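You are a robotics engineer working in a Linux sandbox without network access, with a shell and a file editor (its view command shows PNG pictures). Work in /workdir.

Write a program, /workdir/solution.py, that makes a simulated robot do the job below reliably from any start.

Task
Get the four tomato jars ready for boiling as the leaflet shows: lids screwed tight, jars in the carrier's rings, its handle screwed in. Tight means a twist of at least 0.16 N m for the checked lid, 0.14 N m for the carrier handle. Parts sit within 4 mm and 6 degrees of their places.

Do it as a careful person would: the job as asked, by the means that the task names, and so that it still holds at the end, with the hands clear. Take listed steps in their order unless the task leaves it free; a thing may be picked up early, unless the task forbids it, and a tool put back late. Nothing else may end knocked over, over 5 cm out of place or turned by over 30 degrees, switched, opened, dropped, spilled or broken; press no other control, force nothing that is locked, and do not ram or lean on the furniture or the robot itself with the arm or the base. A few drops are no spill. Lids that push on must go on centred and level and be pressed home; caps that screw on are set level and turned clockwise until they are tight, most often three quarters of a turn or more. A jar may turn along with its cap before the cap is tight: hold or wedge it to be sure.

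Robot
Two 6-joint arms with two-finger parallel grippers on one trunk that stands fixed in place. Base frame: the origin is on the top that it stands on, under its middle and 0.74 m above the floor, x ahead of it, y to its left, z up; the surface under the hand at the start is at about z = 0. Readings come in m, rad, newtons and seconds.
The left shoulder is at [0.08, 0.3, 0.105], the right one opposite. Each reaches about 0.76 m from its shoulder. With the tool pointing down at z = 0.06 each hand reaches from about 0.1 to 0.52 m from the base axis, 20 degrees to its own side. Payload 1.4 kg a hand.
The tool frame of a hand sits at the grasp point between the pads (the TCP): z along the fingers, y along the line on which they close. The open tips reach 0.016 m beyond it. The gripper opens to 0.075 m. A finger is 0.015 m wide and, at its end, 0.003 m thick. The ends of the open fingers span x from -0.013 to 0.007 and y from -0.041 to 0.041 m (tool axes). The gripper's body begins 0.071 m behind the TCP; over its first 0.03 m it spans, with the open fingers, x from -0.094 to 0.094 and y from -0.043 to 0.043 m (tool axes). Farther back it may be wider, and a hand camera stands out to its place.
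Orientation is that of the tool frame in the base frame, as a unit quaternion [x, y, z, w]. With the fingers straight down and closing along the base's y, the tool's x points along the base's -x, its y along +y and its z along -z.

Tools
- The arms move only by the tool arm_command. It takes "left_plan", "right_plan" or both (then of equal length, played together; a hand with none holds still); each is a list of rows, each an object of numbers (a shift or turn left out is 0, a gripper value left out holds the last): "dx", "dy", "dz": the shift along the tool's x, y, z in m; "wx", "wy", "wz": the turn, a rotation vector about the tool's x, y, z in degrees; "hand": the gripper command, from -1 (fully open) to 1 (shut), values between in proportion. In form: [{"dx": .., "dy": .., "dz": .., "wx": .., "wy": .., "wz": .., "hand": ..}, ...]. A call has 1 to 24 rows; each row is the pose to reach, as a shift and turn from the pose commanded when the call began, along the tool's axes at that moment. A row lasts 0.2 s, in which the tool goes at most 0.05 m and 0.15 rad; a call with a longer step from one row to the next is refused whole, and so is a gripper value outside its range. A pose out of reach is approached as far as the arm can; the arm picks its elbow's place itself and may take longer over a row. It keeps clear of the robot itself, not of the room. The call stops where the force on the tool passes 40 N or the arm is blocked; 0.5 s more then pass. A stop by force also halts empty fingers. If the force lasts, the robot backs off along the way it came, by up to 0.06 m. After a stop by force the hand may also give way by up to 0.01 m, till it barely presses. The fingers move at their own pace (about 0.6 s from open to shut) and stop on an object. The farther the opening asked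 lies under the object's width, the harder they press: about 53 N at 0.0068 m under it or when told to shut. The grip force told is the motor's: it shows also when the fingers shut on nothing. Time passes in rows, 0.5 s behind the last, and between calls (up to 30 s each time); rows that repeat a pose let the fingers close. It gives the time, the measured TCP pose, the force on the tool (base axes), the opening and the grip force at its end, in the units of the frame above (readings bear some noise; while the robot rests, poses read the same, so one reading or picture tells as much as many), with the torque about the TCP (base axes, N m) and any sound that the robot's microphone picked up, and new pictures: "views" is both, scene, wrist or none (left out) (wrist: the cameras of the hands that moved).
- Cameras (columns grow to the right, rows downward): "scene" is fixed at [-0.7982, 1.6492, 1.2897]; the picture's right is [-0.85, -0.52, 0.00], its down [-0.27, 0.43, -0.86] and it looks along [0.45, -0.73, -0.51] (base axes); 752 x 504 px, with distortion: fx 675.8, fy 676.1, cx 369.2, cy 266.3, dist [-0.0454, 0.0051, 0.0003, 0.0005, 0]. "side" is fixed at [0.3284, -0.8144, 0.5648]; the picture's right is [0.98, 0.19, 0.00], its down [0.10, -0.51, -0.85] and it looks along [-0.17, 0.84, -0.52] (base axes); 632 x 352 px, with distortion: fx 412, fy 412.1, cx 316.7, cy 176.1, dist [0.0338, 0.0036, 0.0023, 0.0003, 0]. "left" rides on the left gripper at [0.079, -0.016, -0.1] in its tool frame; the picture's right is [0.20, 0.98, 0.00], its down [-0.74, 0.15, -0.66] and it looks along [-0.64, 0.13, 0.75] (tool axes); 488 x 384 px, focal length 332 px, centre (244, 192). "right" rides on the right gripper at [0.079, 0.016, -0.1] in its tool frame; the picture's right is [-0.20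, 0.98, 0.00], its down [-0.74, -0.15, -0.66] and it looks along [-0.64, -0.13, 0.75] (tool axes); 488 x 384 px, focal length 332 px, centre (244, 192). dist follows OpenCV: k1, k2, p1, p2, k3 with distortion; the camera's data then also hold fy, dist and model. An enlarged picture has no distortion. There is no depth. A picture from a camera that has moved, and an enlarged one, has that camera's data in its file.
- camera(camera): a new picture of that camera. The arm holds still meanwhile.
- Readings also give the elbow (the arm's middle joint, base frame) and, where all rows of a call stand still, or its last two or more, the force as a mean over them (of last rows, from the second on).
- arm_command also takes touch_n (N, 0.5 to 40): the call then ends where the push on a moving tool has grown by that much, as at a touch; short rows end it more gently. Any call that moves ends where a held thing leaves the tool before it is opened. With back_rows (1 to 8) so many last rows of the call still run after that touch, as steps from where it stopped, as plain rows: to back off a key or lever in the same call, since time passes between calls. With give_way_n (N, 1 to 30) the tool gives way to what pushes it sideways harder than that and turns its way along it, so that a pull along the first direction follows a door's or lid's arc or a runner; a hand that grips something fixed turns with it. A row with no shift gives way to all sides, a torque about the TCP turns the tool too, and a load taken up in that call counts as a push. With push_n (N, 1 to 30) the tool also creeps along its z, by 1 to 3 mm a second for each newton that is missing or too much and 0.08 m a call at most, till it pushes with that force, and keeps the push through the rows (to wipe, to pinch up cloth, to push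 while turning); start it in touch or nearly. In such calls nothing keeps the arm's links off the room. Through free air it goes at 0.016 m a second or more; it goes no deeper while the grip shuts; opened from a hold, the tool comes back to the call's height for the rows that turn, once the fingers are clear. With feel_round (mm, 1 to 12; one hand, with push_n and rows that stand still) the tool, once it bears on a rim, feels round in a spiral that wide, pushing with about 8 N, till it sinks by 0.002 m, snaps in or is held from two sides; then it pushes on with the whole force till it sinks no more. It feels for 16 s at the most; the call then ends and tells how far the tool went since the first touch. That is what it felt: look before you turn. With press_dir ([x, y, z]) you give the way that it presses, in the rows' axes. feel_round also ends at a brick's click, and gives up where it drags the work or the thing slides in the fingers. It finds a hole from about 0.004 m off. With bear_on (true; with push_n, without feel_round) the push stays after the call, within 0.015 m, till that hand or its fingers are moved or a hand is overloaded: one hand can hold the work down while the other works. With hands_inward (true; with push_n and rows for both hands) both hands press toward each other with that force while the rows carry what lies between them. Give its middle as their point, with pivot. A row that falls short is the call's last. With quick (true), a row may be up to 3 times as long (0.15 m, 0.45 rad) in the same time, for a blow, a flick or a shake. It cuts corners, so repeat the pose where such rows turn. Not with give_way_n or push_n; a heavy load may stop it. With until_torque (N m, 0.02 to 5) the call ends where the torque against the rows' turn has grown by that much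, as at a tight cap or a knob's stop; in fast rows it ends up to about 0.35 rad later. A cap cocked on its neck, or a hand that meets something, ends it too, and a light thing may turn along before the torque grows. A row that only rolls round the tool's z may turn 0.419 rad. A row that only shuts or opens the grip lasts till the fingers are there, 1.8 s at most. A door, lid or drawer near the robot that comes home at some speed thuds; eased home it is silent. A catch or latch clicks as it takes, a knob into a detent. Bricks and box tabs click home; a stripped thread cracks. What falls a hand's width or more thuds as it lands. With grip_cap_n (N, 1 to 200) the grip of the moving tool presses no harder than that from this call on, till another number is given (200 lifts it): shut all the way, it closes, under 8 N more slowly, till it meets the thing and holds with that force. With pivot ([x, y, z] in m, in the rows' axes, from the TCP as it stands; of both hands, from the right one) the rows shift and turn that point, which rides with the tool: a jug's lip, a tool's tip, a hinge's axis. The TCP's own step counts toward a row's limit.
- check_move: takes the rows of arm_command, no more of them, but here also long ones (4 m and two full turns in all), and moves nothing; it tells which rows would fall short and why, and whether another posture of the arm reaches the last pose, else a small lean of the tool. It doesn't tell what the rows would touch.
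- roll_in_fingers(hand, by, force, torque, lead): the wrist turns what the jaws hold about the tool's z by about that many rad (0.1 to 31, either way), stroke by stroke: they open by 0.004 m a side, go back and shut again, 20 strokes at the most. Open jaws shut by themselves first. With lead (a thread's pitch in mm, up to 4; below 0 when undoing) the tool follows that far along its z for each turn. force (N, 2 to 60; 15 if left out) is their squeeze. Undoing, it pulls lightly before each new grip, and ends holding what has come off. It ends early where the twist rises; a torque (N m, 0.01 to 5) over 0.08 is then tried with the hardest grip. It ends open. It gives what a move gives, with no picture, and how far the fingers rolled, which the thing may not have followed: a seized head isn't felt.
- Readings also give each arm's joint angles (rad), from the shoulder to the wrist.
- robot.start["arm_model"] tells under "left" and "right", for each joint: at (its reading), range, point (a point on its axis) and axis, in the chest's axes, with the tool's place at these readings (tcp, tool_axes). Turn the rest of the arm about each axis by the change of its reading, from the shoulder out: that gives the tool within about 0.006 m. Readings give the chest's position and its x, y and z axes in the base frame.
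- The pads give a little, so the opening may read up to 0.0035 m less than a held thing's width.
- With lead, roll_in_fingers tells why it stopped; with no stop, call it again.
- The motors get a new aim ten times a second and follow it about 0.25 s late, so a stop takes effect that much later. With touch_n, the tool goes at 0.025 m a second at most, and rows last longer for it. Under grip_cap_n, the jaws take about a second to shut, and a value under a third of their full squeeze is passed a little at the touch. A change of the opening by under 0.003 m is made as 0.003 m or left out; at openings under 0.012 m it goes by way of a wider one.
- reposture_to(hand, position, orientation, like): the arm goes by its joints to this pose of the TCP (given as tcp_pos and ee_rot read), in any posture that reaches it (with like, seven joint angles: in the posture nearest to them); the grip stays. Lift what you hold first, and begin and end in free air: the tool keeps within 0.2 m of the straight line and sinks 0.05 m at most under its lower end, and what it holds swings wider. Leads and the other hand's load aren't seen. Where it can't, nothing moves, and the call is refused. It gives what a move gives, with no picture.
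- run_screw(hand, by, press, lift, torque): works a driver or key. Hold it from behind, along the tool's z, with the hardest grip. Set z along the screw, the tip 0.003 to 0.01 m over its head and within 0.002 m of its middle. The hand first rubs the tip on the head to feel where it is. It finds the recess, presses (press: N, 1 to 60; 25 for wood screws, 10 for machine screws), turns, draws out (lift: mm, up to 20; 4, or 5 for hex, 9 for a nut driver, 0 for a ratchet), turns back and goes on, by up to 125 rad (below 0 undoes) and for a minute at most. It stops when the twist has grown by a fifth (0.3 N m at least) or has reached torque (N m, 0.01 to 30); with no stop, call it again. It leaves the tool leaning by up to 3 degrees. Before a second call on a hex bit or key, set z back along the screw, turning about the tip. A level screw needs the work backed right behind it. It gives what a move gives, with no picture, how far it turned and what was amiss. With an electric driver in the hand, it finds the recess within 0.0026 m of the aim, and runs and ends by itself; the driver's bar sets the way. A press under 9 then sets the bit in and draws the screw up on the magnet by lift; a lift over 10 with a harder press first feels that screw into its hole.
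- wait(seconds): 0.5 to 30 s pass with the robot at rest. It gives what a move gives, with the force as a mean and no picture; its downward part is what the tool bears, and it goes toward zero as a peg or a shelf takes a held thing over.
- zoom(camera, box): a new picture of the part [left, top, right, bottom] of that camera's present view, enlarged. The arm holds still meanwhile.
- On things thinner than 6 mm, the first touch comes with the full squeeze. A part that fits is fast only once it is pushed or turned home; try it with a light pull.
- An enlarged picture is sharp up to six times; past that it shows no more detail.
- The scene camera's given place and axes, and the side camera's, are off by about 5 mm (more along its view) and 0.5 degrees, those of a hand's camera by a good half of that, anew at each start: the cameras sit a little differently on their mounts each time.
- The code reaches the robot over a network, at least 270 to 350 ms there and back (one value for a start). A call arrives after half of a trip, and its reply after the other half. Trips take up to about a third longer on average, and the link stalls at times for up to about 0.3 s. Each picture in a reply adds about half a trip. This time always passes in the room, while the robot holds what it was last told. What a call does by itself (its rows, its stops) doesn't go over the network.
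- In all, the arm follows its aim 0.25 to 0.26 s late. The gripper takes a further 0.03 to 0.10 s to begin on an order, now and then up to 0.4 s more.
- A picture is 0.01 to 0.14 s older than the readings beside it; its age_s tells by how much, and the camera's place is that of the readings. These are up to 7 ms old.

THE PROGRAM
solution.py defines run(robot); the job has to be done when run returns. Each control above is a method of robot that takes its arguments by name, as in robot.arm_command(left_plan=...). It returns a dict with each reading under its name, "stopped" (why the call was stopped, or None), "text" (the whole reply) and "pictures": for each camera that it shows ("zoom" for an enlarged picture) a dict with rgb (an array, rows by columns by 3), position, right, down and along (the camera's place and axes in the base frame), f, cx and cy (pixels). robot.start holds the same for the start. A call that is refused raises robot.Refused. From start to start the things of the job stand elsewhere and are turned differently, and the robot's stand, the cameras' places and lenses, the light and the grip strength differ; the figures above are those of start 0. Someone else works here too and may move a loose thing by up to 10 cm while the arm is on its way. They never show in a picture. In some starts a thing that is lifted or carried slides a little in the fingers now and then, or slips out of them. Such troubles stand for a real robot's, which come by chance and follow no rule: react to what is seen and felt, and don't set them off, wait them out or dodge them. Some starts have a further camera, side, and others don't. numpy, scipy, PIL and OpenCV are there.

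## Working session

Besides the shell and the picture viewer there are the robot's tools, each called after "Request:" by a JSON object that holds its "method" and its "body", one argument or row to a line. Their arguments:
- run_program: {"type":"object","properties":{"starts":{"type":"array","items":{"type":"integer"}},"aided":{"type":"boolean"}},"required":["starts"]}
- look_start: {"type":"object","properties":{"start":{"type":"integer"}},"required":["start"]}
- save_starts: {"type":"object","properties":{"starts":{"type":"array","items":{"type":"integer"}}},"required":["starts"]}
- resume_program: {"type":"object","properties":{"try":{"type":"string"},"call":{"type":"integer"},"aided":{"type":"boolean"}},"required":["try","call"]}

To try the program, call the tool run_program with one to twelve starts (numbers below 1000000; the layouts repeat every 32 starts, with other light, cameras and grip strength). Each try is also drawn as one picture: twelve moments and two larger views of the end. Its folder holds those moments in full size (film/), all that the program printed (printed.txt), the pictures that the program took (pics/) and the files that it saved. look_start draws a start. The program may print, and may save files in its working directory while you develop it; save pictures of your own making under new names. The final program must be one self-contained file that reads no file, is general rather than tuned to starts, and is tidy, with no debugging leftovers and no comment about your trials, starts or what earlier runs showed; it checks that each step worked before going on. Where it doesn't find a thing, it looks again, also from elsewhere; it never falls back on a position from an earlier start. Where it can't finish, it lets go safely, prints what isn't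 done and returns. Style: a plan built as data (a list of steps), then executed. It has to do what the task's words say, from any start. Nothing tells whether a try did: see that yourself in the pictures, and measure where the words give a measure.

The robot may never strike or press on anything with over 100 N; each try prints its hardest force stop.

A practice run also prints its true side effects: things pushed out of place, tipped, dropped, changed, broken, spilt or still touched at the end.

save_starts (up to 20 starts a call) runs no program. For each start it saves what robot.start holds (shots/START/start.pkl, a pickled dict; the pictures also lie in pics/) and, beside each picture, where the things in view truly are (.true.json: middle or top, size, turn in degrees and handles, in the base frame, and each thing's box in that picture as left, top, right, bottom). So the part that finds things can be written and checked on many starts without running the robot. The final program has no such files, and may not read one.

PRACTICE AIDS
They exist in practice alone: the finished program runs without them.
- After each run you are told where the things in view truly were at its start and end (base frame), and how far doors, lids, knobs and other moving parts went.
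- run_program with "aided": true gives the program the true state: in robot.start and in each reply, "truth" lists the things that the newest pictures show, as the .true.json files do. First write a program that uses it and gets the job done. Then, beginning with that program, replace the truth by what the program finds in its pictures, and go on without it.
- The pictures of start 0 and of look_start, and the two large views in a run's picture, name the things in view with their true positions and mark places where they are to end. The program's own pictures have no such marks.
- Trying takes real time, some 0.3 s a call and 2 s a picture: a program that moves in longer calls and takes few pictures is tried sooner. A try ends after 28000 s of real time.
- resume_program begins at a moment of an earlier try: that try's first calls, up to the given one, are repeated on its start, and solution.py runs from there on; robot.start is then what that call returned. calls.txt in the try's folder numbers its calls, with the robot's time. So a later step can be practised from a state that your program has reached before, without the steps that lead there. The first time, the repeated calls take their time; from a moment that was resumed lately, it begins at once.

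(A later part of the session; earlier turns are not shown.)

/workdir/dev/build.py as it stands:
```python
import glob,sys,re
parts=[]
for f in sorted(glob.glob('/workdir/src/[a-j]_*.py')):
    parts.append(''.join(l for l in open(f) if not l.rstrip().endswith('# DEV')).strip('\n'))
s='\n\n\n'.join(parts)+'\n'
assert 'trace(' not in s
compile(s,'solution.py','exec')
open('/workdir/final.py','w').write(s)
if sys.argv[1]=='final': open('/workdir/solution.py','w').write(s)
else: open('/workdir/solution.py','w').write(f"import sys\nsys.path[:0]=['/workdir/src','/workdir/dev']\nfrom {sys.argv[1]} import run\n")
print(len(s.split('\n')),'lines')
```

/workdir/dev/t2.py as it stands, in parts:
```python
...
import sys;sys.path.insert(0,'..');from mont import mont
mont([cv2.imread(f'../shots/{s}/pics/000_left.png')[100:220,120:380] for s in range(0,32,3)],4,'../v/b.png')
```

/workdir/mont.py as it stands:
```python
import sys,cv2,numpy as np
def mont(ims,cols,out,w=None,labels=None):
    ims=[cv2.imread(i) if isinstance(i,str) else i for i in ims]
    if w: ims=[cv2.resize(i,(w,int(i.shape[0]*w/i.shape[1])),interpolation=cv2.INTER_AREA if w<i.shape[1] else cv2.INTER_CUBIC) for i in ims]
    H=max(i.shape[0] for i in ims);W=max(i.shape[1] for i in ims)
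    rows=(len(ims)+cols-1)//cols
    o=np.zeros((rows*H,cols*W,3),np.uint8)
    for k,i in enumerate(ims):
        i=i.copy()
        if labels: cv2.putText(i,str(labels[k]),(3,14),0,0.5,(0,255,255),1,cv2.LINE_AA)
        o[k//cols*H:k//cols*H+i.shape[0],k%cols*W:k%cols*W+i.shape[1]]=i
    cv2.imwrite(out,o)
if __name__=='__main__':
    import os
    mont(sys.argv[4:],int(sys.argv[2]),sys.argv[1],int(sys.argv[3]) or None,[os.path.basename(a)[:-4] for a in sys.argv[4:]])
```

```bash
cd /workdir; (cd dev; python3 build.py final); cut -c1-190 $(ls -d runs/06*_start192004 | tail -1)/notes.txt | head -70; for s in 192013 192003 192028 192025; do echo $s; ls runs/061_start$s/pics | grep png | sort -n | sed 's/_zoom.png/z/;s/_left.png/L/;s/_right.png/R/' | tr '\n' ' '; echo; done
```

```text
2447 lines
2349.2 c48 v22 carrier [ 3.8 -4.   0. ]
2360.5 c52 v24 inspect handle[ 561 -151   17] t89 h-68 err[-1.3  1.1  2.8] tt88 ty22 2 2
2360.5 c52 v24 found handle[ 561 -151   17] t89 h-68 err[-1.3  1.1  2.8] tt88 ty22 0.37
2360.5 c52 v24 STEP set the handle on its stud
2366.9 c56 v26 inspect lid[345  71  85] t1 h-155 err[ 1.7  0.2 -2. ] tt0 ty-101 2 2
2366.9 c56 v26 again lid[345  71  85] t1 h-155 err[ 1.7  0.2 -2. ] tt0 ty-101
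2373.5 c60 v28 inspect lid[365 149  85] t1 h-77 err[ 2.  -0.1 -2.4] tt0 ty-122 2 2
2373.5 c60 v28 again lid[365 149  85] t1 h-77 err[ 2.  -0.1 -2.4] tt0 ty-122
2380.1 c64 v30 inspect lid[266  91  87] t3 h-171 err[-0.   0.8 -0.5] tt0 ty-133 2 2
2380.1 c64 v30 again lid[266  91  87] t3 h-171 err[-0.   0.8 -0.5] tt0 ty-133
2387.4 c68 v32 inspect lid[285 171  84] t2 h-80 err[ 1.7 -0.2 -2.8] tt0 ty16 2 2
2387.4 c68 v32 again lid[285 171  84] t2 h-80 err[ 1.7 -0.2 -2.8] tt0 ty16
2397.1 c72 v34 inspect handle[ 562 -152   16] t89 h-68 err[0.1 0.2 1.7] tt88 ty22 2 2
2397.1 c72 v34 plan handle[ 562 -152   16] t89 h-68 err[0.1 0.2 1.7] tt88 ty22 3.08 right 12 [145 -75  14] [-174  984   31]
2411.2 c80 v35 at grip r[ 563.9 -160.6   23.2] F[-3.4 -1.3 -0.4] M-0.03 w26.5 g0 off[ 0.6  0.4 -1.3] 0.1deg
2412.4 c81 v35 closed r[ 563.4 -160.4   22.7] F[5.5 1.1 0.7] M-0.06 w9.2 g54
2423.2 c86 v36 in hand handle[148 -74 152] t88 h99 err[0.7 1.4 0.9] tt87 ty-170 False [0. 0. 0. 0. 0. 0.]
2432.1 c92 v36 hover r[143.5 -66.5  36.8] F[1.9 4.4 0. ] M-0.01 w9.2 g54 off[-0.   0.4  1.6] 0.2deg
2439.4 c94 v36 down r[144.  -66.8  22.3] F[0.2 0.7 4. ] M0.02 w9.2 g54 off[0.5 0.  1.1] 0.5deg True handle[148 -74 152] t88 h99 err[  3.7   2.4 137.9] tt88 ty-170
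2448.5 c100 v38 inspect handle[148 -77  15] t89 h99 err[ 0.2 -2.   0.7] tt88 ty-169 2 2
2448.5 c100 v38 plan handle[148 -77  15] t89 h99 err[ 0.2 -2.   0.7] tt88 ty-169 0.44 right 5 None
2459.6 c106 v39 at grip r[140.3 -23.4  19.5] F[-0.9 -3.7 -1.1] M0.05 w47.0 g0 off[ 0.6  0.3 -0.9] 0.2deg
2460.9 c107 v39 closed r[140.4 -23.4  19.6] F[1.8 3.2 1.9] M-0.02 w30.7 g52
2468.5 c110 v40 in hand handle[315 117 170] t2 h67 err[ 0.5 -5.4 -2.4] tt2 ty-176 False [ 0.  0.  0.  0. -0.  0.]
2475.1 c114 v41 stud [312 120  22] [-3  0  0] [ 18  72 259] 0.46
2484.9 c120 v41 hover r[312.9 116.5 154.8] F[0.3 1.6 0.4] M-0.08 w30.5 g52 off[-0.6 -0.1  0.7] 0.6deg
2484.9 c121 v42 socket [1.8 6.8 8. ] 0.42
2488.7 c123 v42 rub 0 [0. 0.] [0. 0.] [-0.1 -0.7  3.9] handle[315 117 170] t2 h67 err[ 0.5 -5.4 78.6] tt2 ty-176
2490.0 c124 v42 rub 0 [0. 0.] [0. 0.] [-0.1  1.3  3.5] handle[315 117 170] t2 h67 err[-0.5 -7.4 78.6] tt3 ty-176
2490.0 c125 v43 socket [3.5 4.8 0. ] 0.42 [ 3.1  3.  -7. ] 0.38
2495.3 c128 v43 rub 0 [0. 0.] [0. 0.] [-2.1 -1.   3.9] handle[315 117 170] t2 h67 err[ 2.5 -2.4 78.6] tt1 ty-176
2496.6 c129 v43 rub 0 [0. 0.] [0. 0.] [-0.5 -0.4 -1.7] handle[315 117 170] t2 h67 err[ 1.5 -3.4 83.6] tt0 ty-176
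2497.9 c130 v43 rub 0 [0. 0.] [0. 0.] [ 0.3  0.4 -3.9] handle[315 117 170] t2 h67 err[ 1.5 -4.4 85.6] tt0 ty-175
2499.2 c131 v43 rub 0 [0. 0.] [0. 0.] [-0.6  2.1 -4.1] handle[315 117 170] t2 h67 err[ 0.5 -5.4 85.6] tt0 ty-175
2499.2 c132 v44 socket [1.6 3.4 0. ] 0.3 [ 0.8  1.4 -7. ] 0.41
2515.9 c139 v46 inspect handle[316 121  82] t1 h31 err[ 1.6 -0.7 -2.2] tt0 ty-175 2 1
2519.9 c141 v47 inspect handle[316 121  81] t0 h93 err[ 2.  -0.8 -2.5] tt0 ty-175 3 2
2519.9 c141 v47 confirm handle[316 121  81] t0 h93 err[ 2.  -0.8 -2.5] tt0 ty-175 True True [ 0.9  0.8 -2.5]
2519.9 c141 v47 STEP screw the handle tight
2533.7 c146 v49 inspect handle[314 119  83] t3 h72 err[-0.5 -3.3 -0.9] tt0 ty-175 2 2
2533.7 c146 v49 again handle[314 119  83] t3 h72 err[-0.5 -3.3 -0.9] tt0 ty-175
2533.7 c146 v49 strokes left 10 124
2541.2 c150 v49 at grip l[311.5 116.5 142.1] F[ 1.5 -1.4  0.3] M-0.01 w46.7 g0 off[ 0.6  0.3 -0.3] 0.4deg
2542.5 c151 v49 closed l[310.3 117.4 142.1] F[ 4.7 -2.7  3.8] M0.02 w30.7 g55
2549.3 c153 v49 stroke l[312.4 126.5 140.9] F[ 4.4  1.6 10.5] M0.06 w30.7 g53 123 None
2558.6 c158 v49 closed l[310.1 116.7 142.2] F[-1.8  1.9  0. ] M-0.01 w31.0 g53
2565.7 c160 v49 stroke l[312.1 127.1 140.8] F[ 4.8  0.3 13.5] M0.08 w30.7 g54 123 None
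2576.1 c166 v49 closed l[310.  116.8 142. ] F[ 3.6 -2.8  1.4] M-0.04 w31.0 g54
2583.7 c168 v49 stroke l[312.1 127.8 140.8] F[1.8 5.3 8.9] M0.09 w31.0 g54 123 None
2592.9 c173 v49 closed l[309.8 116.8 142. ] F[ 3.5 -2.9  1.9] M-0.02 w30.7 g54
2600.5 c175 v49 stroke l[312.4 127.7 140.7] F[0.8 0.8 6.7] M0.08 w30.7 g54 123 None
2608.7 c179 v49 closed l[310.8 117.3 141.9] F[-3.8  1.3  0.8] M-0.02 w30.7 g54
2615.5 c181 v49 stroke l[312.  127.5 140.6] F[ 4.1  2.1 10.9] M0.08 w30.7 g53 123 None
2625.8 c187 v49 closed l[310.5 116.9 143.1] F[-2.9  2.  -0.1] M0.01 w30.7 g54
2633.0 c189 v49 stroke l[312.5 126.8 142.3] F[-3.8  4.2  2.9] M0.07 w30.7 g54 123 None
2641.2 c193 v49 closed l[310.2 116.9 141.8] F[ 2.8 -2.3  3.1] M0.04 w31.0 g53
2648.4 c195 v49 stroke l[312.4 127.3 140.3] F[ 2.9  0.2 12.6] M0.10 w30.7 g54 123 None
2657.0 c199 v49 closed l[310.3 116.9 142.2] F[-2.2  1.7 -0.4] M0.00 w30.7 g54
2663.8 c201 v49 stroke l[312.2 127.1 141.3] F[-0.9  5.1  3.6] M0.07 w30.7 g54 123 None
2671.6 c205 v49 closed l[310.6 117.1 141.3] F[ 2.8 -2.7  1.2] M-0.05 w30.7 g54
2678.7 c207 v49 stroke l[312.4 127.4 140.4] F[1.2 0.4 7.3] M0.10 w30.7 g54 123 None
2687.0 c211 v49 closed l[311.  117.6 142.2] F[-3.1  1.9  0.1] M-0.03 w30.7 g54
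2694.9 c213 v49 stroke l[312.2 126.8 141.5] F[3.4 2.2 8.5] M0.08 w30.7 g54 123 None
2704.1 c218 v49 closed l[310.5 116.9 142.5] F[-0.5  0.2 -0.6] M0.05 w30.7 g54
2710.9 c220 v49 stroke l[312.2 126.9 141.2] F[ 4.8  1.  11.2] M0.10 w30.7 g54 123 None
2718.6 c224 v49 closed l[310.7 116.9 141.6] F[-3.5  1.5  0.3] M-0.06 w31.0 g54
2726.1 c226 v49 stroke l[312.3 127.  140.3] F[-2.3  4.6  5.5] M0.07 w31.0 g54 123 None
2734.4 c230 v49 closed l[311.1 117.4 142. ] F[-1.2 -0.1  0. ] M-0.02 w30.7 g54
2741.2 c232 v49 stroke l[312.3 126.6 140.7] F[ 4.6  2.2 10.7] M0.07 w30.7 g54 122 None
2748.9 c236 v49 closed l[310.9 116.9 141.7] F[-1.2  0.3 -0.7] M-0.04 w30.7 g54
192013
000L 000R 000_scene.png 000_side.png 006L 009L 013L 016L 018L 021L 023L 026L 028L 031L 033L 037R 040R 044R 047R 049R 052R 054R 057R 059R 062R 064R 067z 069z 072z 074z 077z 079z 082z 084z 089z 092z 094z 097z 101z 103z 106z 108z 111L 113L 117L 119L 121L 124L 126L 128L 130L 133L 135L 138R 141R 144R 146R 149R 151R 153R 155R 157R 160R 162R 166z 168z 170z 172z 175z 177L 179z 181z 185z 196L 197L 205L 210z 212z 214z 217z 219L 221z 223z 225z 234L 235L 245L 249z 251z 254L 256z 258z 260z 269L 270L 280L 284z 286z 288z 291z 293L 295z 298z 300z 309L 323z 325z 327z 337L 349z 352z 354z 363L 365L 374L 378z 380z 382z 384z 387z 389z 394z 404L 415L 419L 434L 437L 440L 442L 444L 446L 448L 450L 452L 454L 456L 459R 462R 465R 467R 469R 471R 473R 475R 477R 479R 481R 485z 487z 489z 491z 493z 495z 497z 500z 505L 507L 511L 513L 515L 517L 519L 521L 523L 525L 527L 530R 532R 535R 537R 540R 542R 544R 546R 548R 550R 552R 554z 556z 559z 561z 563z 568z 572z 582L 590L 595z 597z 599z 601z 625z 627z 659z 661z 663z 665z 668z 670z 673z 683L 693L 697z 699z 701z 703z 729z 731z 762z 764z 766z 768z 770z 772z 774z 776z 784R 793R 797z 799z 802z 804z 833z 835z 871z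 873z 876z 878z 880z 882z 885z 894R 905R 909z 911z 914z 916z 939z 941z 982z 984z 987z 989z 991z 993z 996z 998z 1000z 1002z 1004R 1006R 1008z 1016R 1018z 1028z 1034z 1039R 1041z 1043z 1046L 1048z 1184L 1186z 1188z 
192003
000L 000R 000_scene.png 000_side.png 006L 009L 013L 016L 018L 021L 023L 025L 028L 031L 033L 037R 040R 044R 047R 049R 052R 054R 056R 059R 062R 064R 067z 069z 072z 074z 077z 080z 082z 085z 091z 093z 096z 098z 101z 103z 105z 108z 113z 115z 119z 121z 123z 126z 128L 130z 133z 135z 143L 144L 157L 161z 163z 165L 168z 171z 173z 181L 183L 193L 197z 200z 202L 204z 206z 210z 221L 224L 233L 238z 240z 242L 244z 246z 250z 259L 262L 273L 278z 280z 282z 284z 286z 290z 292z 296z 307L 317L 328L 332z 334z 336z 338z 366z 368z 413z 415z 417z 419z 423z 425z 428z 438L 449L 453z 455z 457z 459z 482z 484z 514z 516z 518z 520z 522z 524z 526z 535R 538R 546R 550z 552z 557L 559L 562L 564L 567L 569L 571L 573L 575L 577L 579L 582R 584R 587R 589R 591R 593R 595R 597R 599R 602R 604R 606z 608z 611z 613z 615z 617z 619z 621z 647z 649z 683z 685z 687z 690z 692z 695z 697z 699z 708R 716R 721z 724z 727z 729z 757z 759z 788z 790z 792z 794z 796z 798z 800z 802z 804z 806z 808R 810R 812R 819R 821z 828z 832z 837z 847z 853z 856z 859L 861L 863L 1000L 1003L 
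192028
000L 000R 000_scene.png 000_side.png 006L 009L 013L 016L 018L 021L 023L 026L 028L 031L 033L 037R 040R 044R 047R 049R 052R 054R 057R 059R 062R 064R 067z 069z 072z 074z 077z 081z 083z 086z 091z 094z 096z 098z 101z 104z 106z 108z 111z 114z 117L 119z 122z 124z 133L 134L 143L 148z 150z 152L 155z 157z 159z 169L 170L 183L 187z 189z 191L 194z 196z 199z 211L 212L 222L 227z 229z 231L 233z 235z 237z 240z 246L 247L 257L 261z 263z 266z 268z 271z 273z 277z 286L 296L 300z 302z 304z 306z 331z 333z 361z 363z 366z 368z 371z 373z 376z 383L 393L 397z 399z 401z 403z 428z 430z 461z 464z 467z 469z 472z 474z 477z 487L 498L 502z 504z 506z 508z 531z 533z 535z 538z 540z 542z 544z 546z 548z 550z 585z 587z 590z 592z 594z 596z 599z 609R 623R 627z 629z 632z 634z 656z 658z 688z 690z 692z 694z 696z 698z 700z 702z 704z 706z 708R 710R 713R 723R 726z 733z 737z 743R 745z 748z 752L 754L 757L 759L 761L 763L 765L 767L 769L 771L 773L 776R 778R 781R 783R 785R 787R 789R 791R 793R 796R 798R 801L 803L 806L 808L 810L 812L 814L 816L 818L 820L 823R 825R 828R 830R 832R 834R 837R 839R 841R 843R 845R 848L 850L 853L 855L 857L 859L 861L 863L 865L 867L 869L 872R 874R 877R 880R 882R 884R 886R 888R 890R 892R 895L 897L 900L 902L 904L 906L 908L 910L 912L 914L 916L 919R 921R 924R 926R 929R 931R 933R 935R 937R 939R 941R 944L 946L 949L 951L 953L 955L 957L 959L 961L 963L 965L 968R 970R 973R 975R 977R 980R 982R 984R 986R 988R 990R 993z 996z 998z 1000z 1002z 1004z 1006z 1008z 1010z 1012z 1014z 1017L 1019L 1026L 1041R 1043R 1045R 1051R 1054z 1061z 1065z 1071z 1076z 1078R 1080z 1084L 1086L 1210L 1212L 
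192025
000L 000R 000_scene.png 000_side.png 006L 009L 013L 016L 018L 021L 023L 026L 028L 031L 033L 037R 040R 044R 047R 049R 052R 054R 057R 059R 062R 064R 067z 069z 072z 074z 077z 081z 084z 086z 091z 094z 096z 099z 101z 104z 106z 108z 113z 115z 119z 121z 123z 126L 128z 130z 133z 140L 141L 152L 156z 159z 161L 163z 165z 168z 170z 179L 181L 192L 197z 199z 201L 203z 205z 208z 210z 216L 218L 229L 234z 236z 238z 240L 242z 245z 248z 254L 257L 265L 269z 272z 274z 276z 279z 281z 285z 294L 306L 310z 312z 314z 316z 343z 345z 381z 383z 385z 388z 390z 392z 394z 396z 398z 400z 402z 404z 408z 410z 414z 424L 433L 437z 439z 441z 443z 468z 470z 495z 497z 499z 501z 503z 505z 507z 509z 519R 531R 535z 537z 540z 542z 566z 568z 572L 574L 577L 579L 581L 583L 586L 588L 590L 592L 594L 597R 599R 602R 604R 606R 608R 610R 612R 614R 616R 618R 621z 624z 627z 629z 633L 635L 638L 640L 642L 644L 646L 648L 650L 652L 654L 657R 659R 662R 664R 666R 668R 671R 673R 675R 677R 679R 681z 683z 685z 688L 690L 693L 695L 697L 699L 701L 703L 705L 707L 709L 713R 715R 718R 720R 722R 724R 726R 728R 730R 732R 734R 737L 740L 742L 744L 746L 748L 751L 753L 755L 758R 760R 763R 765R 767R 769R 771R 773R 775R 778z 781z 784z 786z 789z 791z 829z 831z 834z 836z 838z 840z 843z 851L 860L 864z 866z 868z 870z 893z 895z 919z 921z 924L 926L 929L 932L 934L 936L 938L 940L 942L 944L 946L 949R 951R 954R 956R 958R 960R 962R 964R 966R 968R 970R 972z 974z 976z 978z 980z 982z 984z 986z 989z 991z 993R 995z 997R 1007R 1018R 1020R 1022R 1030R 1032z 1040z 1045z 1051z 1053R 1055z 1058L 1060z 1185L 1187z 1189z 
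```

```bash
cd /workdir; cp solution.py dev/final_064.txt; diff dev/final_060.txt solution.py; python3 - <<'E'
import sys,os
sys.path[:0]=['/workdir']
from mont import mont
out=[];lab=[]
for s,ns in ((192013,[404,415,419,485,497,500]),(192003,[538,546,550,552,606,608]),(192028,[723,733,737,743,745,748,763,765,993,996,1014,1019])):
    d=f'/workdir/runs/061_start{s}/pics/'
    for n in ns:
        f=[f for f in os.listdir(d) if f.endswith('png') and int(f.split('_')[0])==n][0]
        out.append(d+f);lab.append(f'{s%1000} {n}')
mont(out,6,'/workdir/v/a.png',260,lab)
E
```

```text
1361c1361
<     def obstacles(self, skip=()):
---
>     def leaflet_shape(self):
1363c1363,1366
<         shapes = MAST + [box(front @ pose(-0.003 * X, rot(1, 0.45)), [0, -half, -0.1], [0.3, half, 0.3])]
---
>         return box(front @ pose(-0.003 * X, rot(1, 0.45)), [0, -half, -0.1], [0.3, half, 0.3])
> 
>     def obstacles(self, skip=()):
>         shapes = MAST + [self.leaflet_shape()]
1643a1647,1654
> def drawn_out(cell, thing, places):
>     """For each place of a part, the least shift along the leaflet that leaves it room to rise past the leaflet's edge."""
>     shifts = pose(0.025 * np.array([0, 1, -1, 2, -2, 3, -3])[:, None] * cell.leaflet[:3, 1])
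>     centres, radii = apply(raised(places, LIFT), thing.kind.spheres[:, :3]), thing.kind.spheres[:, 3]
>     free = [(cell.leaflet_shape()(centres + shift[:3, 3]) - radii).min(1) > 0.008 for shift in shifts]
>     return shifts[np.argmax(free, 0)]
> 
> 
1655c1666,1667
<     stages = [(T, empty), (backed(T, grip.back), empty), (lifted(T, rise), loaded)]
---
>     out = drawn_out(cell, thing, places).repeat(len(AROUND), 0) @ T
>     stages = [(T, empty), (backed(T, grip.back), empty), (lifted(out, rise), loaded)]
1856a1869,1871
>     shift = drawn_out(cell, thing, thing.T[None])[0]
>     if shift[:3, 3].any():
>         arm.glide(raised(shift @ arm.T, 0.008), 0.012)
```

View /workdir/v/a.png

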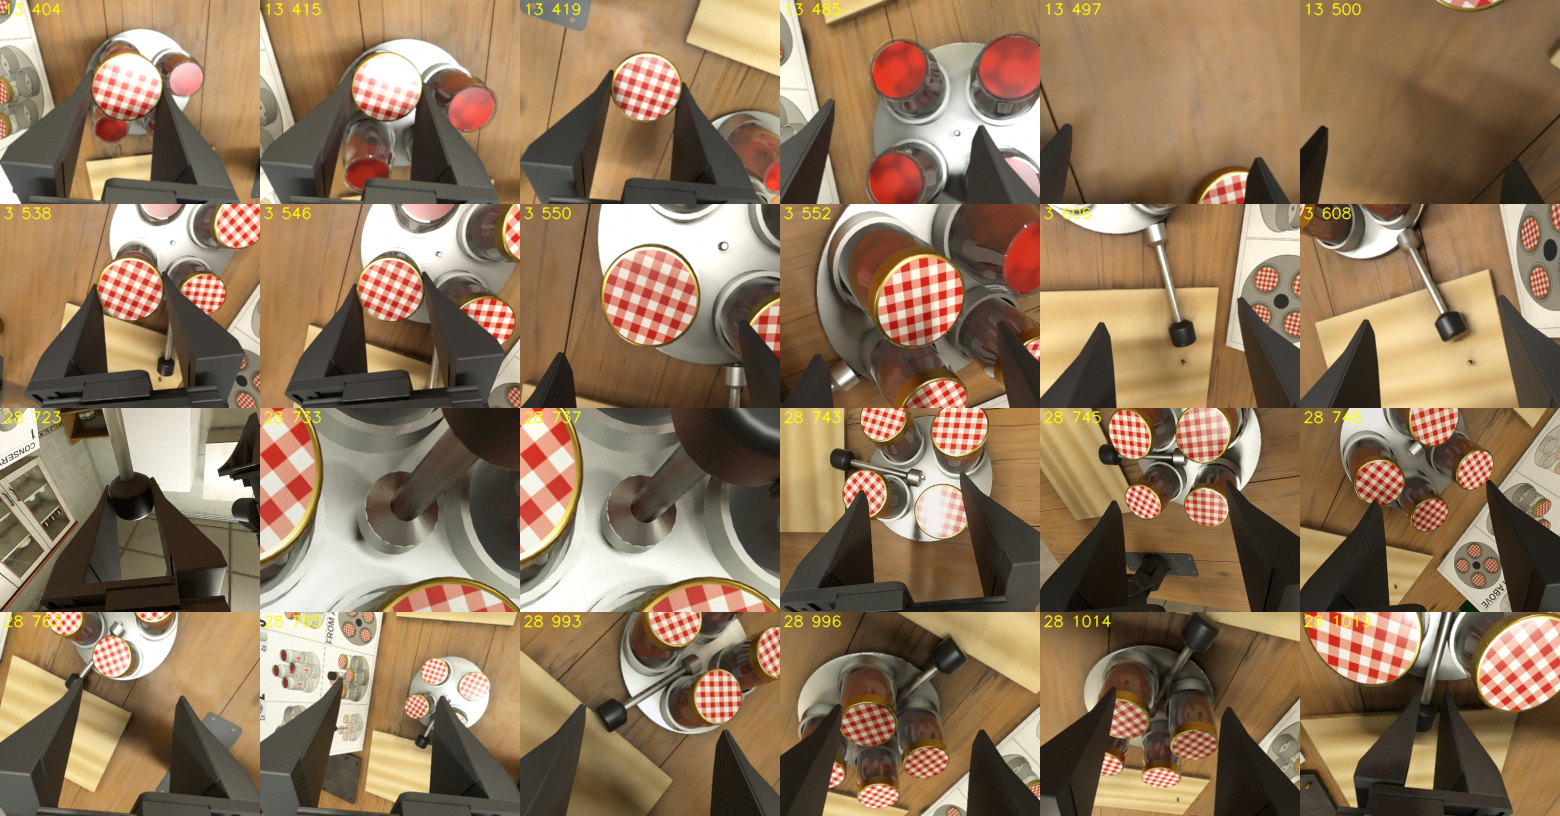

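Request:
{"method": "run_program", "body": {
  "starts": [224000,224002,224004,224005,224007,224009,224014,224019,224020,224025,224028,224031]
}}

```text
start 224000: the program ran to its end; ended at 2013 s after 962 calls; force stops 0; side effects: none; picture: runs/064_start224000/film.png
truly, at the start (base frame, m): jar carrier middle [0.359, -0.011, 0.016], turned 177.0 degrees; tomato jar middle [0.298, 0.337, 0.051], turned -133.0 degrees; tomato jar middle [0.238, 0.196, 0.051], turned 99.0 degrees; tomato jar middle [0.414, 0.372, 0.051], turned 43.0 degrees; tomato jar middle [0.446, 0.115, 0.027], turned 2.0 degrees; checked lid middle [0.252, -0.179, 0.016], turned -90.0 degrees; checked lid middle [0.15, -0.223, 0.006], turned 98.0 degrees; checked lid middle [0.382, -0.17, 0.016], turned -123.0 degrees; checked lid middle [0.305, -0.278, 0.016], turned 177.0 degrees; carrier handle middle [0.459, -0.258, 0.02], turned -143.0 degrees; jar board middle [0.331, 0.28, 0.005], turned -86.0 degrees; lid board middle [0.337, -0.229, 0.011], turned -90.0 degrees; trivet base middle [0.575, 0.367, 0.011], turned -90.0 degrees; preserves leaflet middle [0.595, 0.027, 0.133], turned -90.0 degrees; iron hoop middle [0.275, -0.208, -0.246], turned -90.0 degrees; hoop board middle [0.215, -0.263, -0.26], turned -90.0 degrees
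truly, at the end (base frame, m): jar carrier middle [0.362, -0.011, 0.016], turned 177.0 degrees; tomato jar middle [0.319, -0.047, 0.05], turned -98.0 degrees; tomato jar middle [0.404, 0.027, 0.05], turned 53.0 degrees; tomato jar middle [0.324, 0.031, 0.05], turned -79.0 degrees; tomato jar middle [0.399, -0.054, 0.05], turned 38.0 degrees; checked lid middle [0.404, 0.027, 0.087], turned 3.0 degrees; checked lid middle [0.324, 0.031, 0.087], turned -38.0 degrees; checked lid middle [0.399, -0.054, 0.087], turned -38.0 degrees; checked lid middle [0.319, -0.047, 0.087], turned 2.0 degrees; carrier handle middle [0.362, -0.011, 0.078], turned 177.0 degrees; jar board middle [0.331, 0.28, 0.005], turned -86.0 degrees; lid board middle [0.337, -0.229, 0.011], turned -90.0 degrees
All done.

start 224002: the program ran to its end; ended at 2522 s after 1164 calls; force stops 0; side effects: none; picture: runs/064_start224002/film.png
truly, at the start (base frame, m): jar carrier middle [0.335, 0.026, 0.016], turned -90.0 degrees; tomato jar middle [0.149, 0.291, 0.027], turned -89.0 degrees; tomato jar middle [0.336, 0.125, 0.04], turned 3.0 degrees; tomato jar middle [0.355, 0.34, 0.051], turned -7.0 degrees; tomato jar middle [0.431, 0.202, 0.051], turned -114.0 degrees; checked lid middle [0.255, -0.192, 0.016], turned 8.0 degrees; checked lid middle [0.147, -0.194, 0.006], turned 142.0 degrees; checked lid middle [0.385, -0.231, 0.016], turned 45.0 degrees; checked lid middle [0.392, -0.33, 0.014], turned 87.0 degrees; carrier handle middle [0.405, -0.13, 0.019], turned 88.0 degrees; jar board middle [0.335, 0.277, 0.005], turned -90.0 degrees; lid board middle [0.335, -0.223, 0.011], turned -90.0 degrees; trivet base middle [0.575, 0.367, 0.011], turned -90.0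 degrees; preserves leaflet middle [0.589, 0.046, 0.133], turned -92.0 degrees; hoop board middle [0.215, -0.263, -0.26], turned -90.0 degrees
truly, at the end (base frame, m): jar carrier middle [0.337, 0.027, 0.016], turned -90.0 degrees; tomato jar middle [0.296, 0.067, 0.05], turned -20.0 degrees; tomato jar middle [0.378, -0.015, 0.05], turned 104.0 degrees; tomato jar middle [0.379, 0.068, 0.05], turned -59.0 degrees; tomato jar middle [0.298, -0.015, 0.05], turned -154.0 degrees; checked lid middle [0.378, -0.015, 0.087], turned 62.0 degrees; checked lid middle [0.379, 0.068, 0.087], turned -98.0 degrees; checked lid middle [0.298, -0.015, 0.087], turned -160.0 degrees; checked lid middle [0.296, 0.067, 0.087], turned 176.0 degrees; carrier handle middle [0.337, 0.027, 0.078], turned -139.0 degrees; jar board middle [0.336, 0.277, 0.005], turned -90.0 degrees; lid board middle [0.335, -0.223, 0.011], turned -90.0 degrees
Trying to stand jar 1 in its ring: the jar is no longer where it was.
Trying to stand jar 3 in its ring: the jar slipped out of the fingers.
All done.

start 224004: the program ran to its end; ended at 2080 s after 943 calls; force stops 0; side effects: none; picture: runs/064_start224004/film.png
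truly, at the start (base frame, m): jar carrier middle [0.312, 0.121, 0.016], turned -104.0 degrees; tomato jar middle [0.313, 0.539, 0.027], turned 0.0 degrees; tomato jar middle [0.217, 0.339, 0.051], turned -147.0 degrees; tomato jar middle [0.311, 0.339, 0.051], turned 139.0 degrees; tomato jar middle [0.418, 0.333, 0.051], turned 46.0 degrees; checked lid middle [0.361, -0.068, 0.016], turned -172.0 degrees; checked lid middle [0.201, -0.223, 0.012], turned -94.0 degrees; checked lid middle [0.446, -0.075, 0.016], turned 74.0 degrees; checked lid middle [0.393, -0.218, 0.016], turned 130.0 degrees; carrier handle middle [0.46, -0.173, 0.024], turned 96.0 degrees; jar board middle [0.323, 0.369, 0.005], turned -93.0 degrees; lid board middle [0.335, -0.123, 0.011], turned -90.0 degrees; preserves leaflet middle [0.595, 0.127, 0.133], turned -90.0 degrees; trivet base middle [0.575, 0.467, 0.011], turned -90.0 degrees; pressure plate middle [0.325, -0.251, -0.244], turned -90.0 degrees; brass washer middle [0.235, -0.253, -0.25], turned -90.0 degrees
truly, at the end (base frame, m): jar carrier middle [0.314, 0.119, 0.016], turned -105.0 degrees; tomato jar middle [0.286, 0.17, 0.05], turned -132.0 degrees; tomato jar middle [0.363, 0.147, 0.05], turned -116.0 degrees; tomato jar middle [0.344, 0.069, 0.05], turned -131.0 degrees; tomato jar middle [0.265, 0.088, 0.05], turned -31.0 degrees; checked lid middle [0.344, 0.069, 0.087], turned -89.0 degrees; checked lid middle [0.286, 0.17, 0.087], turned -89.0 degrees; checked lid middle [0.363, 0.147, 0.087], turned 164.0 degrees; checked lid middle [0.265, 0.088, 0.087], turned -126.0 degrees; carrier handle middle [0.314, 0.119, 0.078], turned -139.0 degrees; jar board middle [0.323, 0.369, 0.005], turned -93.0 degrees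; lid board middle [0.335, -0.123, 0.011], turned -90.0 degrees
Trying to set lid 4 on its jar: the lid slid aside as it landed.
All done.

start 224005: the program ran to its end; ended at 1892 s after 893 calls; force stops 0; side effects: none; picture: runs/064_start224005/film.png
truly, at the start (base frame, m): jar carrier middle [0.35, 0.117, 0.016], turned -69.0 degrees; tomato jar middle [0.215, 0.48, 0.051], turned 96.0 degrees; tomato jar middle [0.236, 0.305, 0.051], turned -85.0 degrees; tomato jar middle [0.343, 0.442, 0.051], turned 93.0 degrees; tomato jar middle [0.345, 0.362, 0.051], turned 75.0 degrees; checked lid middle [0.244, -0.075, 0.016], turned -92.0 degrees; checked lid middle [0.272, -0.216, 0.016], turned -100.0 degrees; checked lid middle [0.362, -0.089, 0.016], turned 59.0 degrees; checked lid middle [0.433, -0.228, 0.014], turned -59.0 degrees; carrier handle middle [0.449, -0.125, 0.02], turned -40.0 degrees; jar board middle [0.337, 0.39, 0.005], turned -86.0 degrees; lid board middle [0.327, -0.128, 0.011], turned -92.0 degrees; preserves leaflet middle [0.595, 0.127, 0.133], turned -90.0 degrees; trivet base middle [0.575, 0.467, 0.011], turned -90.0 degrees
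truly, at the end (base frame, m): jar carrier middle [0.353, 0.115, 0.016], turned -70.0 degrees; tomato jar middle [0.304, 0.138, 0.05], turned -84.0 degrees; tomato jar middle [0.404, 0.09, 0.05], turned -42.0 degrees; tomato jar middle [0.379, 0.166, 0.05], turned -121.0 degrees; tomato jar middle [0.33, 0.063, 0.05], turned -10.0 degrees; checked lid middle [0.33, 0.063, 0.087], turned -176.0 degrees; checked lid middle [0.379, 0.166, 0.087], turned 12.0 degrees; checked lid middle [0.404, 0.09, 0.087], turned 153.0 degrees; checked lid middle [0.304, 0.138, 0.087], turned -179.0 degrees; carrier handle middle [0.353, 0.115, 0.078], turned 61.0 degrees; jar board middle [0.337, 0.39, 0.005], turned -86.0 degrees; lid board middle [0.327, -0.128, 0.011], turned -92.0 degrees
All done.

start 224007: the program ran to its end; ended at 2606 s after 1249 calls; force stops 0; side effects: none; picture: runs/064_start224007/film.png
truly, at the start (base frame, m): jar carrier middle [0.322, -0.145, 0.016], turned 171.0 degrees; tomato jar middle [0.219, 0.196, 0.051], turned -113.0 degrees; tomato jar middle [0.12, -0.092, 0.028], turned -76.0 degrees; tomato jar middle [0.333, 0.203, 0.051], turned 26.0 degrees; tomato jar middle [0.236, 0.076, 0.051], turned 80.0 degrees; checked lid middle [0.16, -0.279, 0.013], turned 122.0 degrees; checked lid middle [0.025, -0.449, 0.006], turned 172.0 degrees; checked lid middle [0.399, -0.323, 0.016], turned 86.0 degrees; checked lid middle [0.293, -0.465, 0.016], turned 74.0 degrees; carrier handle middle [0.383, -0.396, 0.02], turned -47.0 degrees; lid board middle [0.285, -0.373, 0.011], turned -90.0 degrees; trivet base middle [0.525, 0.217, 0.011], turned -90.0 degrees; preserves leaflet middle [0.545, -0.123, 0.133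], turned -90.0 degrees; jar board middle [0.277, 0.129, 0.005], turned -86.0 degrees
truly, at the end (base frame, m): jar carrier middle [0.335, -0.144, 0.016], turned 166.0 degrees; tomato jar middle [0.382, -0.115, 0.05], turned 82.0 degrees; tomato jar middle [0.308, -0.096, 0.05], turned -63.0 degrees; tomato jar middle [0.284, -0.174, 0.05], turned 69.0 degrees; tomato jar middle [0.364, -0.191, 0.05], turned -2.0 degrees; checked lid middle [0.284, -0.174, 0.087], turned -22.0 degrees; checked lid middle [0.308, -0.096, 0.087], turned 126.0 degrees; checked lid middle [0.364, -0.191, 0.087], turned 124.0 degrees; checked lid middle [0.382, -0.115, 0.087], turned -128.0 degrees; carrier handle middle [0.335, -0.144, 0.078], turned 64.0 degrees; lid board middle [0.285, -0.373, 0.011], turned -90.0 degrees; jar board middle [0.277, 0.129, 0.005], turned -86.0 degrees
Trying to set the handle on its stud: the handle did not find its stud.
All done.

start 224009: the program ran to its end; ended at 1979 s after 1006 calls; force stops 0; side effects: none; picture: runs/064_start224009/film.png
truly, at the start (base frame, m): jar carrier middle [0.319, 0.065, 0.016], turned 178.0 degrees; tomato jar middle [0.262, 0.296, 0.051], turned -149.0 degrees; tomato jar middle [0.174, 0.245, 0.051], turned -51.0 degrees; tomato jar middle [0.355, 0.476, 0.027], turned -175.0 degrees; tomato jar middle [0.378, 0.221, 0.051], turned -144.0 degrees; checked lid middle [0.173, -0.099, 0.016], turned 42.0 degrees; checked lid middle [0.068, -0.149, 0.006], turned 87.0 degrees; checked lid middle [0.27, -0.122, 0.016], turned 68.0 degrees; checked lid middle [0.254, -0.278, 0.016], turned -129.0 degrees; carrier handle middle [0.421, -0.263, 0.019], turned 1.0 degrees; jar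 board middle [0.26, 0.3, 0.005], turned -85.0 degrees; lid board middle [0.293, -0.183, 0.011], turned -95.0 degrees; trivet base middle [0.525, 0.417, 0.011], turned -90.0 degrees; preserves leaflet middle [0.552, 0.068, 0.133], turned -90.0 degrees
truly, at the end (base frame, m): jar carrier middle [0.323, 0.064, 0.016], turned 178.0 degrees; tomato jar middle [0.282, 0.024, 0.05], turned 23.0 degrees; tomato jar middle [0.365, 0.104, 0.05], turned -5.0 degrees; tomato jar middle [0.285, 0.104, 0.05], turned -143.0 degrees; tomato jar middle [0.362, 0.022, 0.05], turned -153.0 degrees; checked lid middle [0.365, 0.104, 0.087], turned 126.0 degrees; checked lid middle [0.282, 0.024, 0.087], turned -96.0 degrees; checked lid middle [0.362, 0.022, 0.087], turned 135.0 degrees; checked lid middle [0.285, 0.104, 0.087], turned 47.0 degrees; carrier handle middle [0.323, 0.064, 0.078], turned -173.0 degrees; jar board middle [0.26, 0.3, 0.005], turned -85.0 degrees; lid board middle [0.293, -0.183, 0.011], turned -95.0 degrees; trivet base middle [0.525, 0.417, 0.011], turned -90.0 degrees
All done.

start 224014: the program ran to its end; ended at 1907 s after 890 calls; force stops 0; side effects: none; picture: runs/064_start224014/film.png
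truly, at the start (base frame, m): jar carrier middle [0.335, 0.026, 0.016], turned -90.0 degrees; tomato jar middle [0.255, 0.371, 0.051], turned 6.0 degrees; tomato jar middle [0.26, 0.255, 0.051], turned 37.0 degrees; tomato jar middle [0.388, 0.234, 0.051], turned 113.0 degrees; tomato jar middle [0.252, 0.137, 0.028], turned 152.0 degrees; checked lid middle [0.454, -0.325, 0.014], turned 104.0 degrees; checked lid middle [0.264, -0.225, 0.016], turned 173.0 degrees; checked lid middle [0.418, -0.127, 0.016], turned 25.0 degrees; checked lid middle [0.354, -0.221, 0.016], turned 130.0 degrees; carrier handle middle [0.374, -0.325, 0.02], turned -76.0 degrees; jar board middle [0.327, 0.281, 0.005], turned -90.0 degrees; lid board middle [0.348, -0.224, 0.011], turned -88.0 degrees; trivet base middle [0.575, 0.367, 0.011], turned -90.0 degrees; preserves leaflet middle [0.595, 0.027, 0.133], turned -90.0 degrees; stave board middle [0.215, 0.317, -0.252], turned -90.0 degrees
truly, at the end (base frame, m): jar carrier middle [0.336, 0.025, 0.016], turned -89.0 degrees; tomato jar middle [0.298, 0.065, 0.05], turned -125.0 degrees; tomato jar middle [0.376, 0.068, 0.05], turned 100.0 degrees; tomato jar middle [0.298, -0.017, 0.05], turned -172.0 degrees; tomato jar middle [0.379, -0.014, 0.05], turned -166.0 degrees; checked lid middle [0.298, 0.065, 0.087], turned -72.0 degrees; checked lid middle [0.376, 0.068, 0.087], turned -63.0 degrees; checked lid middle [0.379, -0.014, 0.087], turned -157.0 degrees; checked lid middle [0.298, -0.017, 0.087], turned 32.0 degrees; carrier handle middle [0.336, 0.025, 0.078], turned -141.0 degrees; jar board middle [0.327, 0.281, 0.005], turned -90.0 degrees; lid board middle [0.348, -0.224, 0.011], turned -88.0 degrees
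All done.

start 224019: the program ran to its end; ended at 1814 s after 850 calls; force stops 0; side effects: none; picture: runs/064_start224019/film.png
truly, at the start (base frame, m): jar carrier middle [0.252, -0.091, 0.016], turned -21.0 degrees; tomato jar middle [0.218, 0.207, 0.051], turned 69.0 degrees; tomato jar middle [0.344, 0.127, 0.051], turned -64.0 degrees; tomato jar middle [0.38, 0.244, 0.051], turned 85.0 degrees; tomato jar middle [0.437, 0.08, 0.051], turned 8.0 degrees; checked lid middle [0.206, -0.278, 0.016], turned -114.0 degrees; checked lid middle [0.137, -0.409, 0.006], turned -30.0 degrees; checked lid middle [0.299, -0.417, 0.016], turned -79.0 degrees; checked lid middle [0.426, -0.399, 0.016], turned -28.0 degrees; carrier handle middle [0.31, -0.3, 0.024], turned -161.0 degrees; lid board middle [0.335, -0.323, 0.011], turned -90.0 degrees; jar board middle [0.329, 0.164, 0.005], turned -84.0 degrees; trivet base middle [0.575, 0.267, 0.011], turned -90.0 degrees; preserves leaflet middle [0.585, -0.066, 0.133], turned -89.0 degrees; hoop board middle [0.215, -0.363, -0.26], turned -90.0 degrees; stave board middle [0.215, 0.217, -0.252], turned -90.0 degrees
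truly, at the end (base frame, m): jar carrier middle [0.254, -0.091, 0.016], turned -21.0 degrees; tomato jar middle [0.204, -0.114, 0.05], turned 40.0 degrees; tomato jar middle [0.279, -0.143, 0.05], turned 134.0 degrees; tomato jar middle [0.233, -0.04, 0.05], turned 5.0 degrees; tomato jar middle [0.306, -0.067, 0.05], turned -175.0 degrees; checked lid middle [0.279, -0.143, 0.087], turned -88.0 degrees; checked lid middle [0.204, -0.114, 0.087], turned -73.0 degrees; checked lid middle [0.306, -0.067, 0.087], turned 90.0 degrees; checked lid middle [0.233, -0.04, 0.087], turned 162.0 degrees; carrier handle middle [0.254, -0.091, 0.078], turned 176.0 degrees; lid board middle [0.335, -0.323, 0.011], turned -90.0 degrees; jar board middle [0.329, 0.164, 0.005], turned -84.0 degrees
All done.

start 224020: the program ran to its end; ended at 1960 s after 909 calls; force stops 0; side effects: none; picture: runs/064_start224020/film.png
truly, at the start (base frame, m): jar carrier middle [0.237, -0.098, 0.016], turned -84.0 degrees; tomato jar middle [0.226, 0.243, 0.051], turned 41.0 degrees; tomato jar middle [0.149, 0.028, 0.027], turned 132.0 degrees; tomato jar middle [0.339, 0.339, 0.027], turned 0.0 degrees; tomato jar middle [0.335, 0.201, 0.051], turned 174.0 degrees; checked lid middle [0.202, -0.274, 0.014], turned -20.0 degrees; checked lid middle [0.284, -0.424, 0.016], turned -8.0 degrees; checked lid middle [0.33, -0.287, 0.016], turned 61.0 degrees; checked lid middle [0.432, -0.408, 0.016], turned -77.0 degrees; carrier handle middle [0.423, -0.255, 0.019], turned 159.0 degrees; lid board middle [0.34, -0.329, 0.011], turned -89.0 degrees; jar board middle [0.335, 0.177, 0.005], turned -90.0 degrees; trivet base middle [0.575, 0.267, 0.011],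 turned -90.0 degrees; preserves leaflet middle [0.591, -0.095, 0.133], turned -92.0 degrees; oak stave middle [0.34, 0.315, -0.212], turned -90.0 degrees; oak stave middle [0.34, 0.25, -0.212], turned -90.0 degrees
truly, at the end (base frame, m): jar carrier middle [0.234, -0.098, 0.016], turned -85.0 degrees; tomato jar middle [0.271, -0.053, 0.05], turned -70.0 degrees; tomato jar middle [0.28, -0.134, 0.05], turned 50.0 degrees; tomato jar middle [0.188, -0.061, 0.05], turned 5.0 degrees; tomato jar middle [0.199, -0.142, 0.05], turned 156.0 degrees; checked lid middle [0.28, -0.134, 0.087], turned -11.0 degrees; checked lid middle [0.271, -0.053, 0.087], turned -83.0 degrees; checked lid middle [0.199, -0.142, 0.087], turned -159.0 degrees; checked lid middle [0.188, -0.061, 0.087], turned -106.0 degrees; carrier handle middle [0.234, -0.098, 0.078], turned -121.0 degrees; lid board middle [0.34, -0.33, 0.011], turned -89.0 degrees; jar board middle [0.335, 0.177, 0.005], turned -90.0 degrees
All done.

start 224025: the program ran to its end; ended at 2102 s after 980 calls; force stops 0; side effects: none; picture: runs/064_start224025/film.png
truly, at the start (base frame, m): jar carrier middle [0.28, 0.124, 0.016], turned 55.0 degrees; tomato jar middle [0.297, 0.423, 0.051], turned 164.0 degrees; tomato jar middle [0.258, 0.316, 0.051], turned -40.0 degrees; tomato jar middle [0.407, 0.455, 0.051], turned 128.0 degrees; tomato jar middle [0.395, 0.327, 0.051], turned -90.0 degrees; checked lid middle [0.225, -0.064, 0.016], turned -180.0 degrees; checked lid middle [0.15, -0.176, 0.006], turned -164.0 degrees; checked lid middle [0.453, -0.094, 0.016], turned -164.0 degrees; checked lid middle [0.373, -0.089, 0.016], turned 108.0 degrees; carrier handle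 middle [0.453, -0.214, 0.019], turned -42.0 degrees; jar board middle [0.335, 0.377, 0.005], turned -90.0 degrees; lid board middle [0.335, -0.123, 0.011], turned -90.0 degrees; preserves leaflet middle [0.595, 0.127, 0.133], turned -90.0 degrees; trivet base middle [0.575, 0.467, 0.011], turned -90.0 degrees; wing nut middle [0.17, -0.243, -0.238], turned -90.0 degrees; iron hoop middle [0.275, -0.108, -0.246], turned -90.0 degrees
truly, at the end (base frame, m): jar carrier middle [0.282, 0.122, 0.016], turned 55.0 degrees; tomato jar middle [0.227, 0.111, 0.05], turned 158.0 degrees; tomato jar middle [0.292, 0.066, 0.05], turned -15.0 degrees; tomato jar middle [0.273, 0.179, 0.05], turned -90.0 degrees; tomato jar middle [0.339, 0.132, 0.05], turned 72.0 degrees; checked lid middle [0.292, 0.066, 0.087], turned -56.0 degrees; checked lid middle [0.273, 0.179, 0.087], turned -142.0 degrees; checked lid middle [0.227, 0.111, 0.087], turned -105.0 degrees; checked lid middle [0.339, 0.132, 0.087], turned 68.0 degrees; carrier handle middle [0.282, 0.122, 0.078], turned -143.0 degrees; jar board middle [0.335, 0.377, 0.005], turned -90.0 degrees; lid board middle [0.335, -0.123, 0.011], turned -90.0 degrees
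Trying to tighten lid 3: found no free way for the right arm.
Trying to tighten lid 3: found no free way for the right arm.
All done.

start 224028: the program ran to its end; ended at 1688 s after 811 calls; force stops 0; side effects: none; picture: runs/064_start224028/film.png
truly, at the start (base frame, m): jar carrier middle [0.298, 0.145, 0.016], turned 167.0 degrees; tomato jar middle [0.3, 0.474, 0.051], turned -5.0 degrees; tomato jar middle [0.242, 0.332, 0.051], turned 103.0 degrees; tomato jar middle [0.397, 0.449, 0.051], turned -15.0 degrees; tomato jar middle [0.386, 0.345, 0.051], turned -64.0 degrees; checked lid middle [0.205, -0.017, 0.012], turned -3.0 degrees; checked lid middle [0.164, -0.164, 0.006], turned 128.0 degrees; checked lid middle [0.43, -0.231, 0.014], turned -77.0 degrees; checked lid middle [0.34, -0.014, 0.013], turned 99.0 degrees; carrier handle middle [0.338, -0.14, 0.024], turned 101.0 degrees; jar board middle [0.337, 0.377, 0.005], turned -87.0 degrees; lid board middle [0.335, -0.123, 0.011], turned -90.0 degrees; preserves leaflet middle [0.597, 0.15, 0.133], turned -89.0 degrees; trivet base middle [0.575, 0.467, 0.011], turned -90.0 degrees
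truly, at the end (base frame, m): jar carrier middle [0.3, 0.147, 0.016], turned 167.0 degrees; tomato jar middle [0.271, 0.196, 0.05], turned 107.0 degrees; tomato jar middle [0.332, 0.097, 0.05], turned -84.0 degrees; tomato jar middle [0.25, 0.115, 0.05], turned -108.0 degrees; tomato jar middle [0.347, 0.178, 0.05], turned 81.0 degrees; checked lid middle [0.347, 0.178, 0.087], turned -174.0 degrees; checked lid middle [0.25, 0.115, 0.087], turned -160.0 degrees; checked lid middle [0.271, 0.196, 0.087], turned -48.0 degrees; checked lid middle [0.332, 0.097, 0.087], turned 76.0 degrees; carrier handle middle [0.3, 0.147, 0.078], turned -139.0 degrees; jar board middle [0.337, 0.378, 0.005], turned -87.0 degrees; lid board middle [0.335, -0.123, 0.011], turned -90.0 degrees
All done.

start 224031: the program ran to its end; ended at 1976 s after 908 calls; force stops 0; side effects: none; picture: runs/064_start224031/film.png
truly, at the start (base frame, m): jar carrier middle [0.375, 0.021, 0.016], turned 93.0 degrees; tomato jar middle [0.302, 0.328, 0.051], turned -156.0 degrees; tomato jar middle [0.282, 0.11, 0.027], turned 158.0 degrees; tomato jar middle [0.43, 0.351, 0.051], turned 10.0 degrees; tomato jar middle [0.386, 0.19, 0.051], turned 2.0 degrees; checked lid middle [0.235, -0.126, 0.016], turned -10.0 degrees; checked lid middle [0.232, -0.279, 0.016], turned 55.0 degrees; checked lid middle [0.443, -0.126, 0.015], turned -56.0 degrees; checked lid middle [0.388, -0.287, 0.016], turned -107.0 degrees; carrier handle middle [0.342, -0.178, 0.024], turned 92.0 degrees; jar board middle [0.342, 0.284, 0.005], turned -88.0 degrees; lid board middle [0.335, -0.223, 0.011], turned -90.0 degrees; trivet base middle [0.575, 0.367, 0.011], turned -90.0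 degrees; preserves leaflet middle [0.595, 0.027, 0.133], turned -90.0 degrees
truly, at the end (base frame, m): jar carrier middle [0.377, 0.021, 0.016], turned 92.0 degrees; tomato jar middle [0.337, -0.02, 0.05], turned -42.0 degrees; tomato jar middle [0.416, 0.064, 0.05], turned 58.0 degrees; tomato jar middle [0.337, 0.061, 0.05], turned 92.0 degrees; tomato jar middle [0.418, -0.018, 0.05], turned -61.0 degrees; checked lid middle [0.418, -0.018, 0.087], turned 69.0 degrees; checked lid middle [0.337, 0.061, 0.087], turned -110.0 degrees; checked lid middle [0.416, 0.064, 0.087], turned 12.0 degrees; checked lid middle [0.337, -0.02, 0.087], turned -23.0 degrees; carrier handle middle [0.377, 0.021, 0.078], turned -177.0 degrees; jar board middle [0.342, 0.284, 0.005], turned -88.0 degrees; lid board middle [0.335, -0.223, 0.011], turned -90.0 degrees
All done.
```

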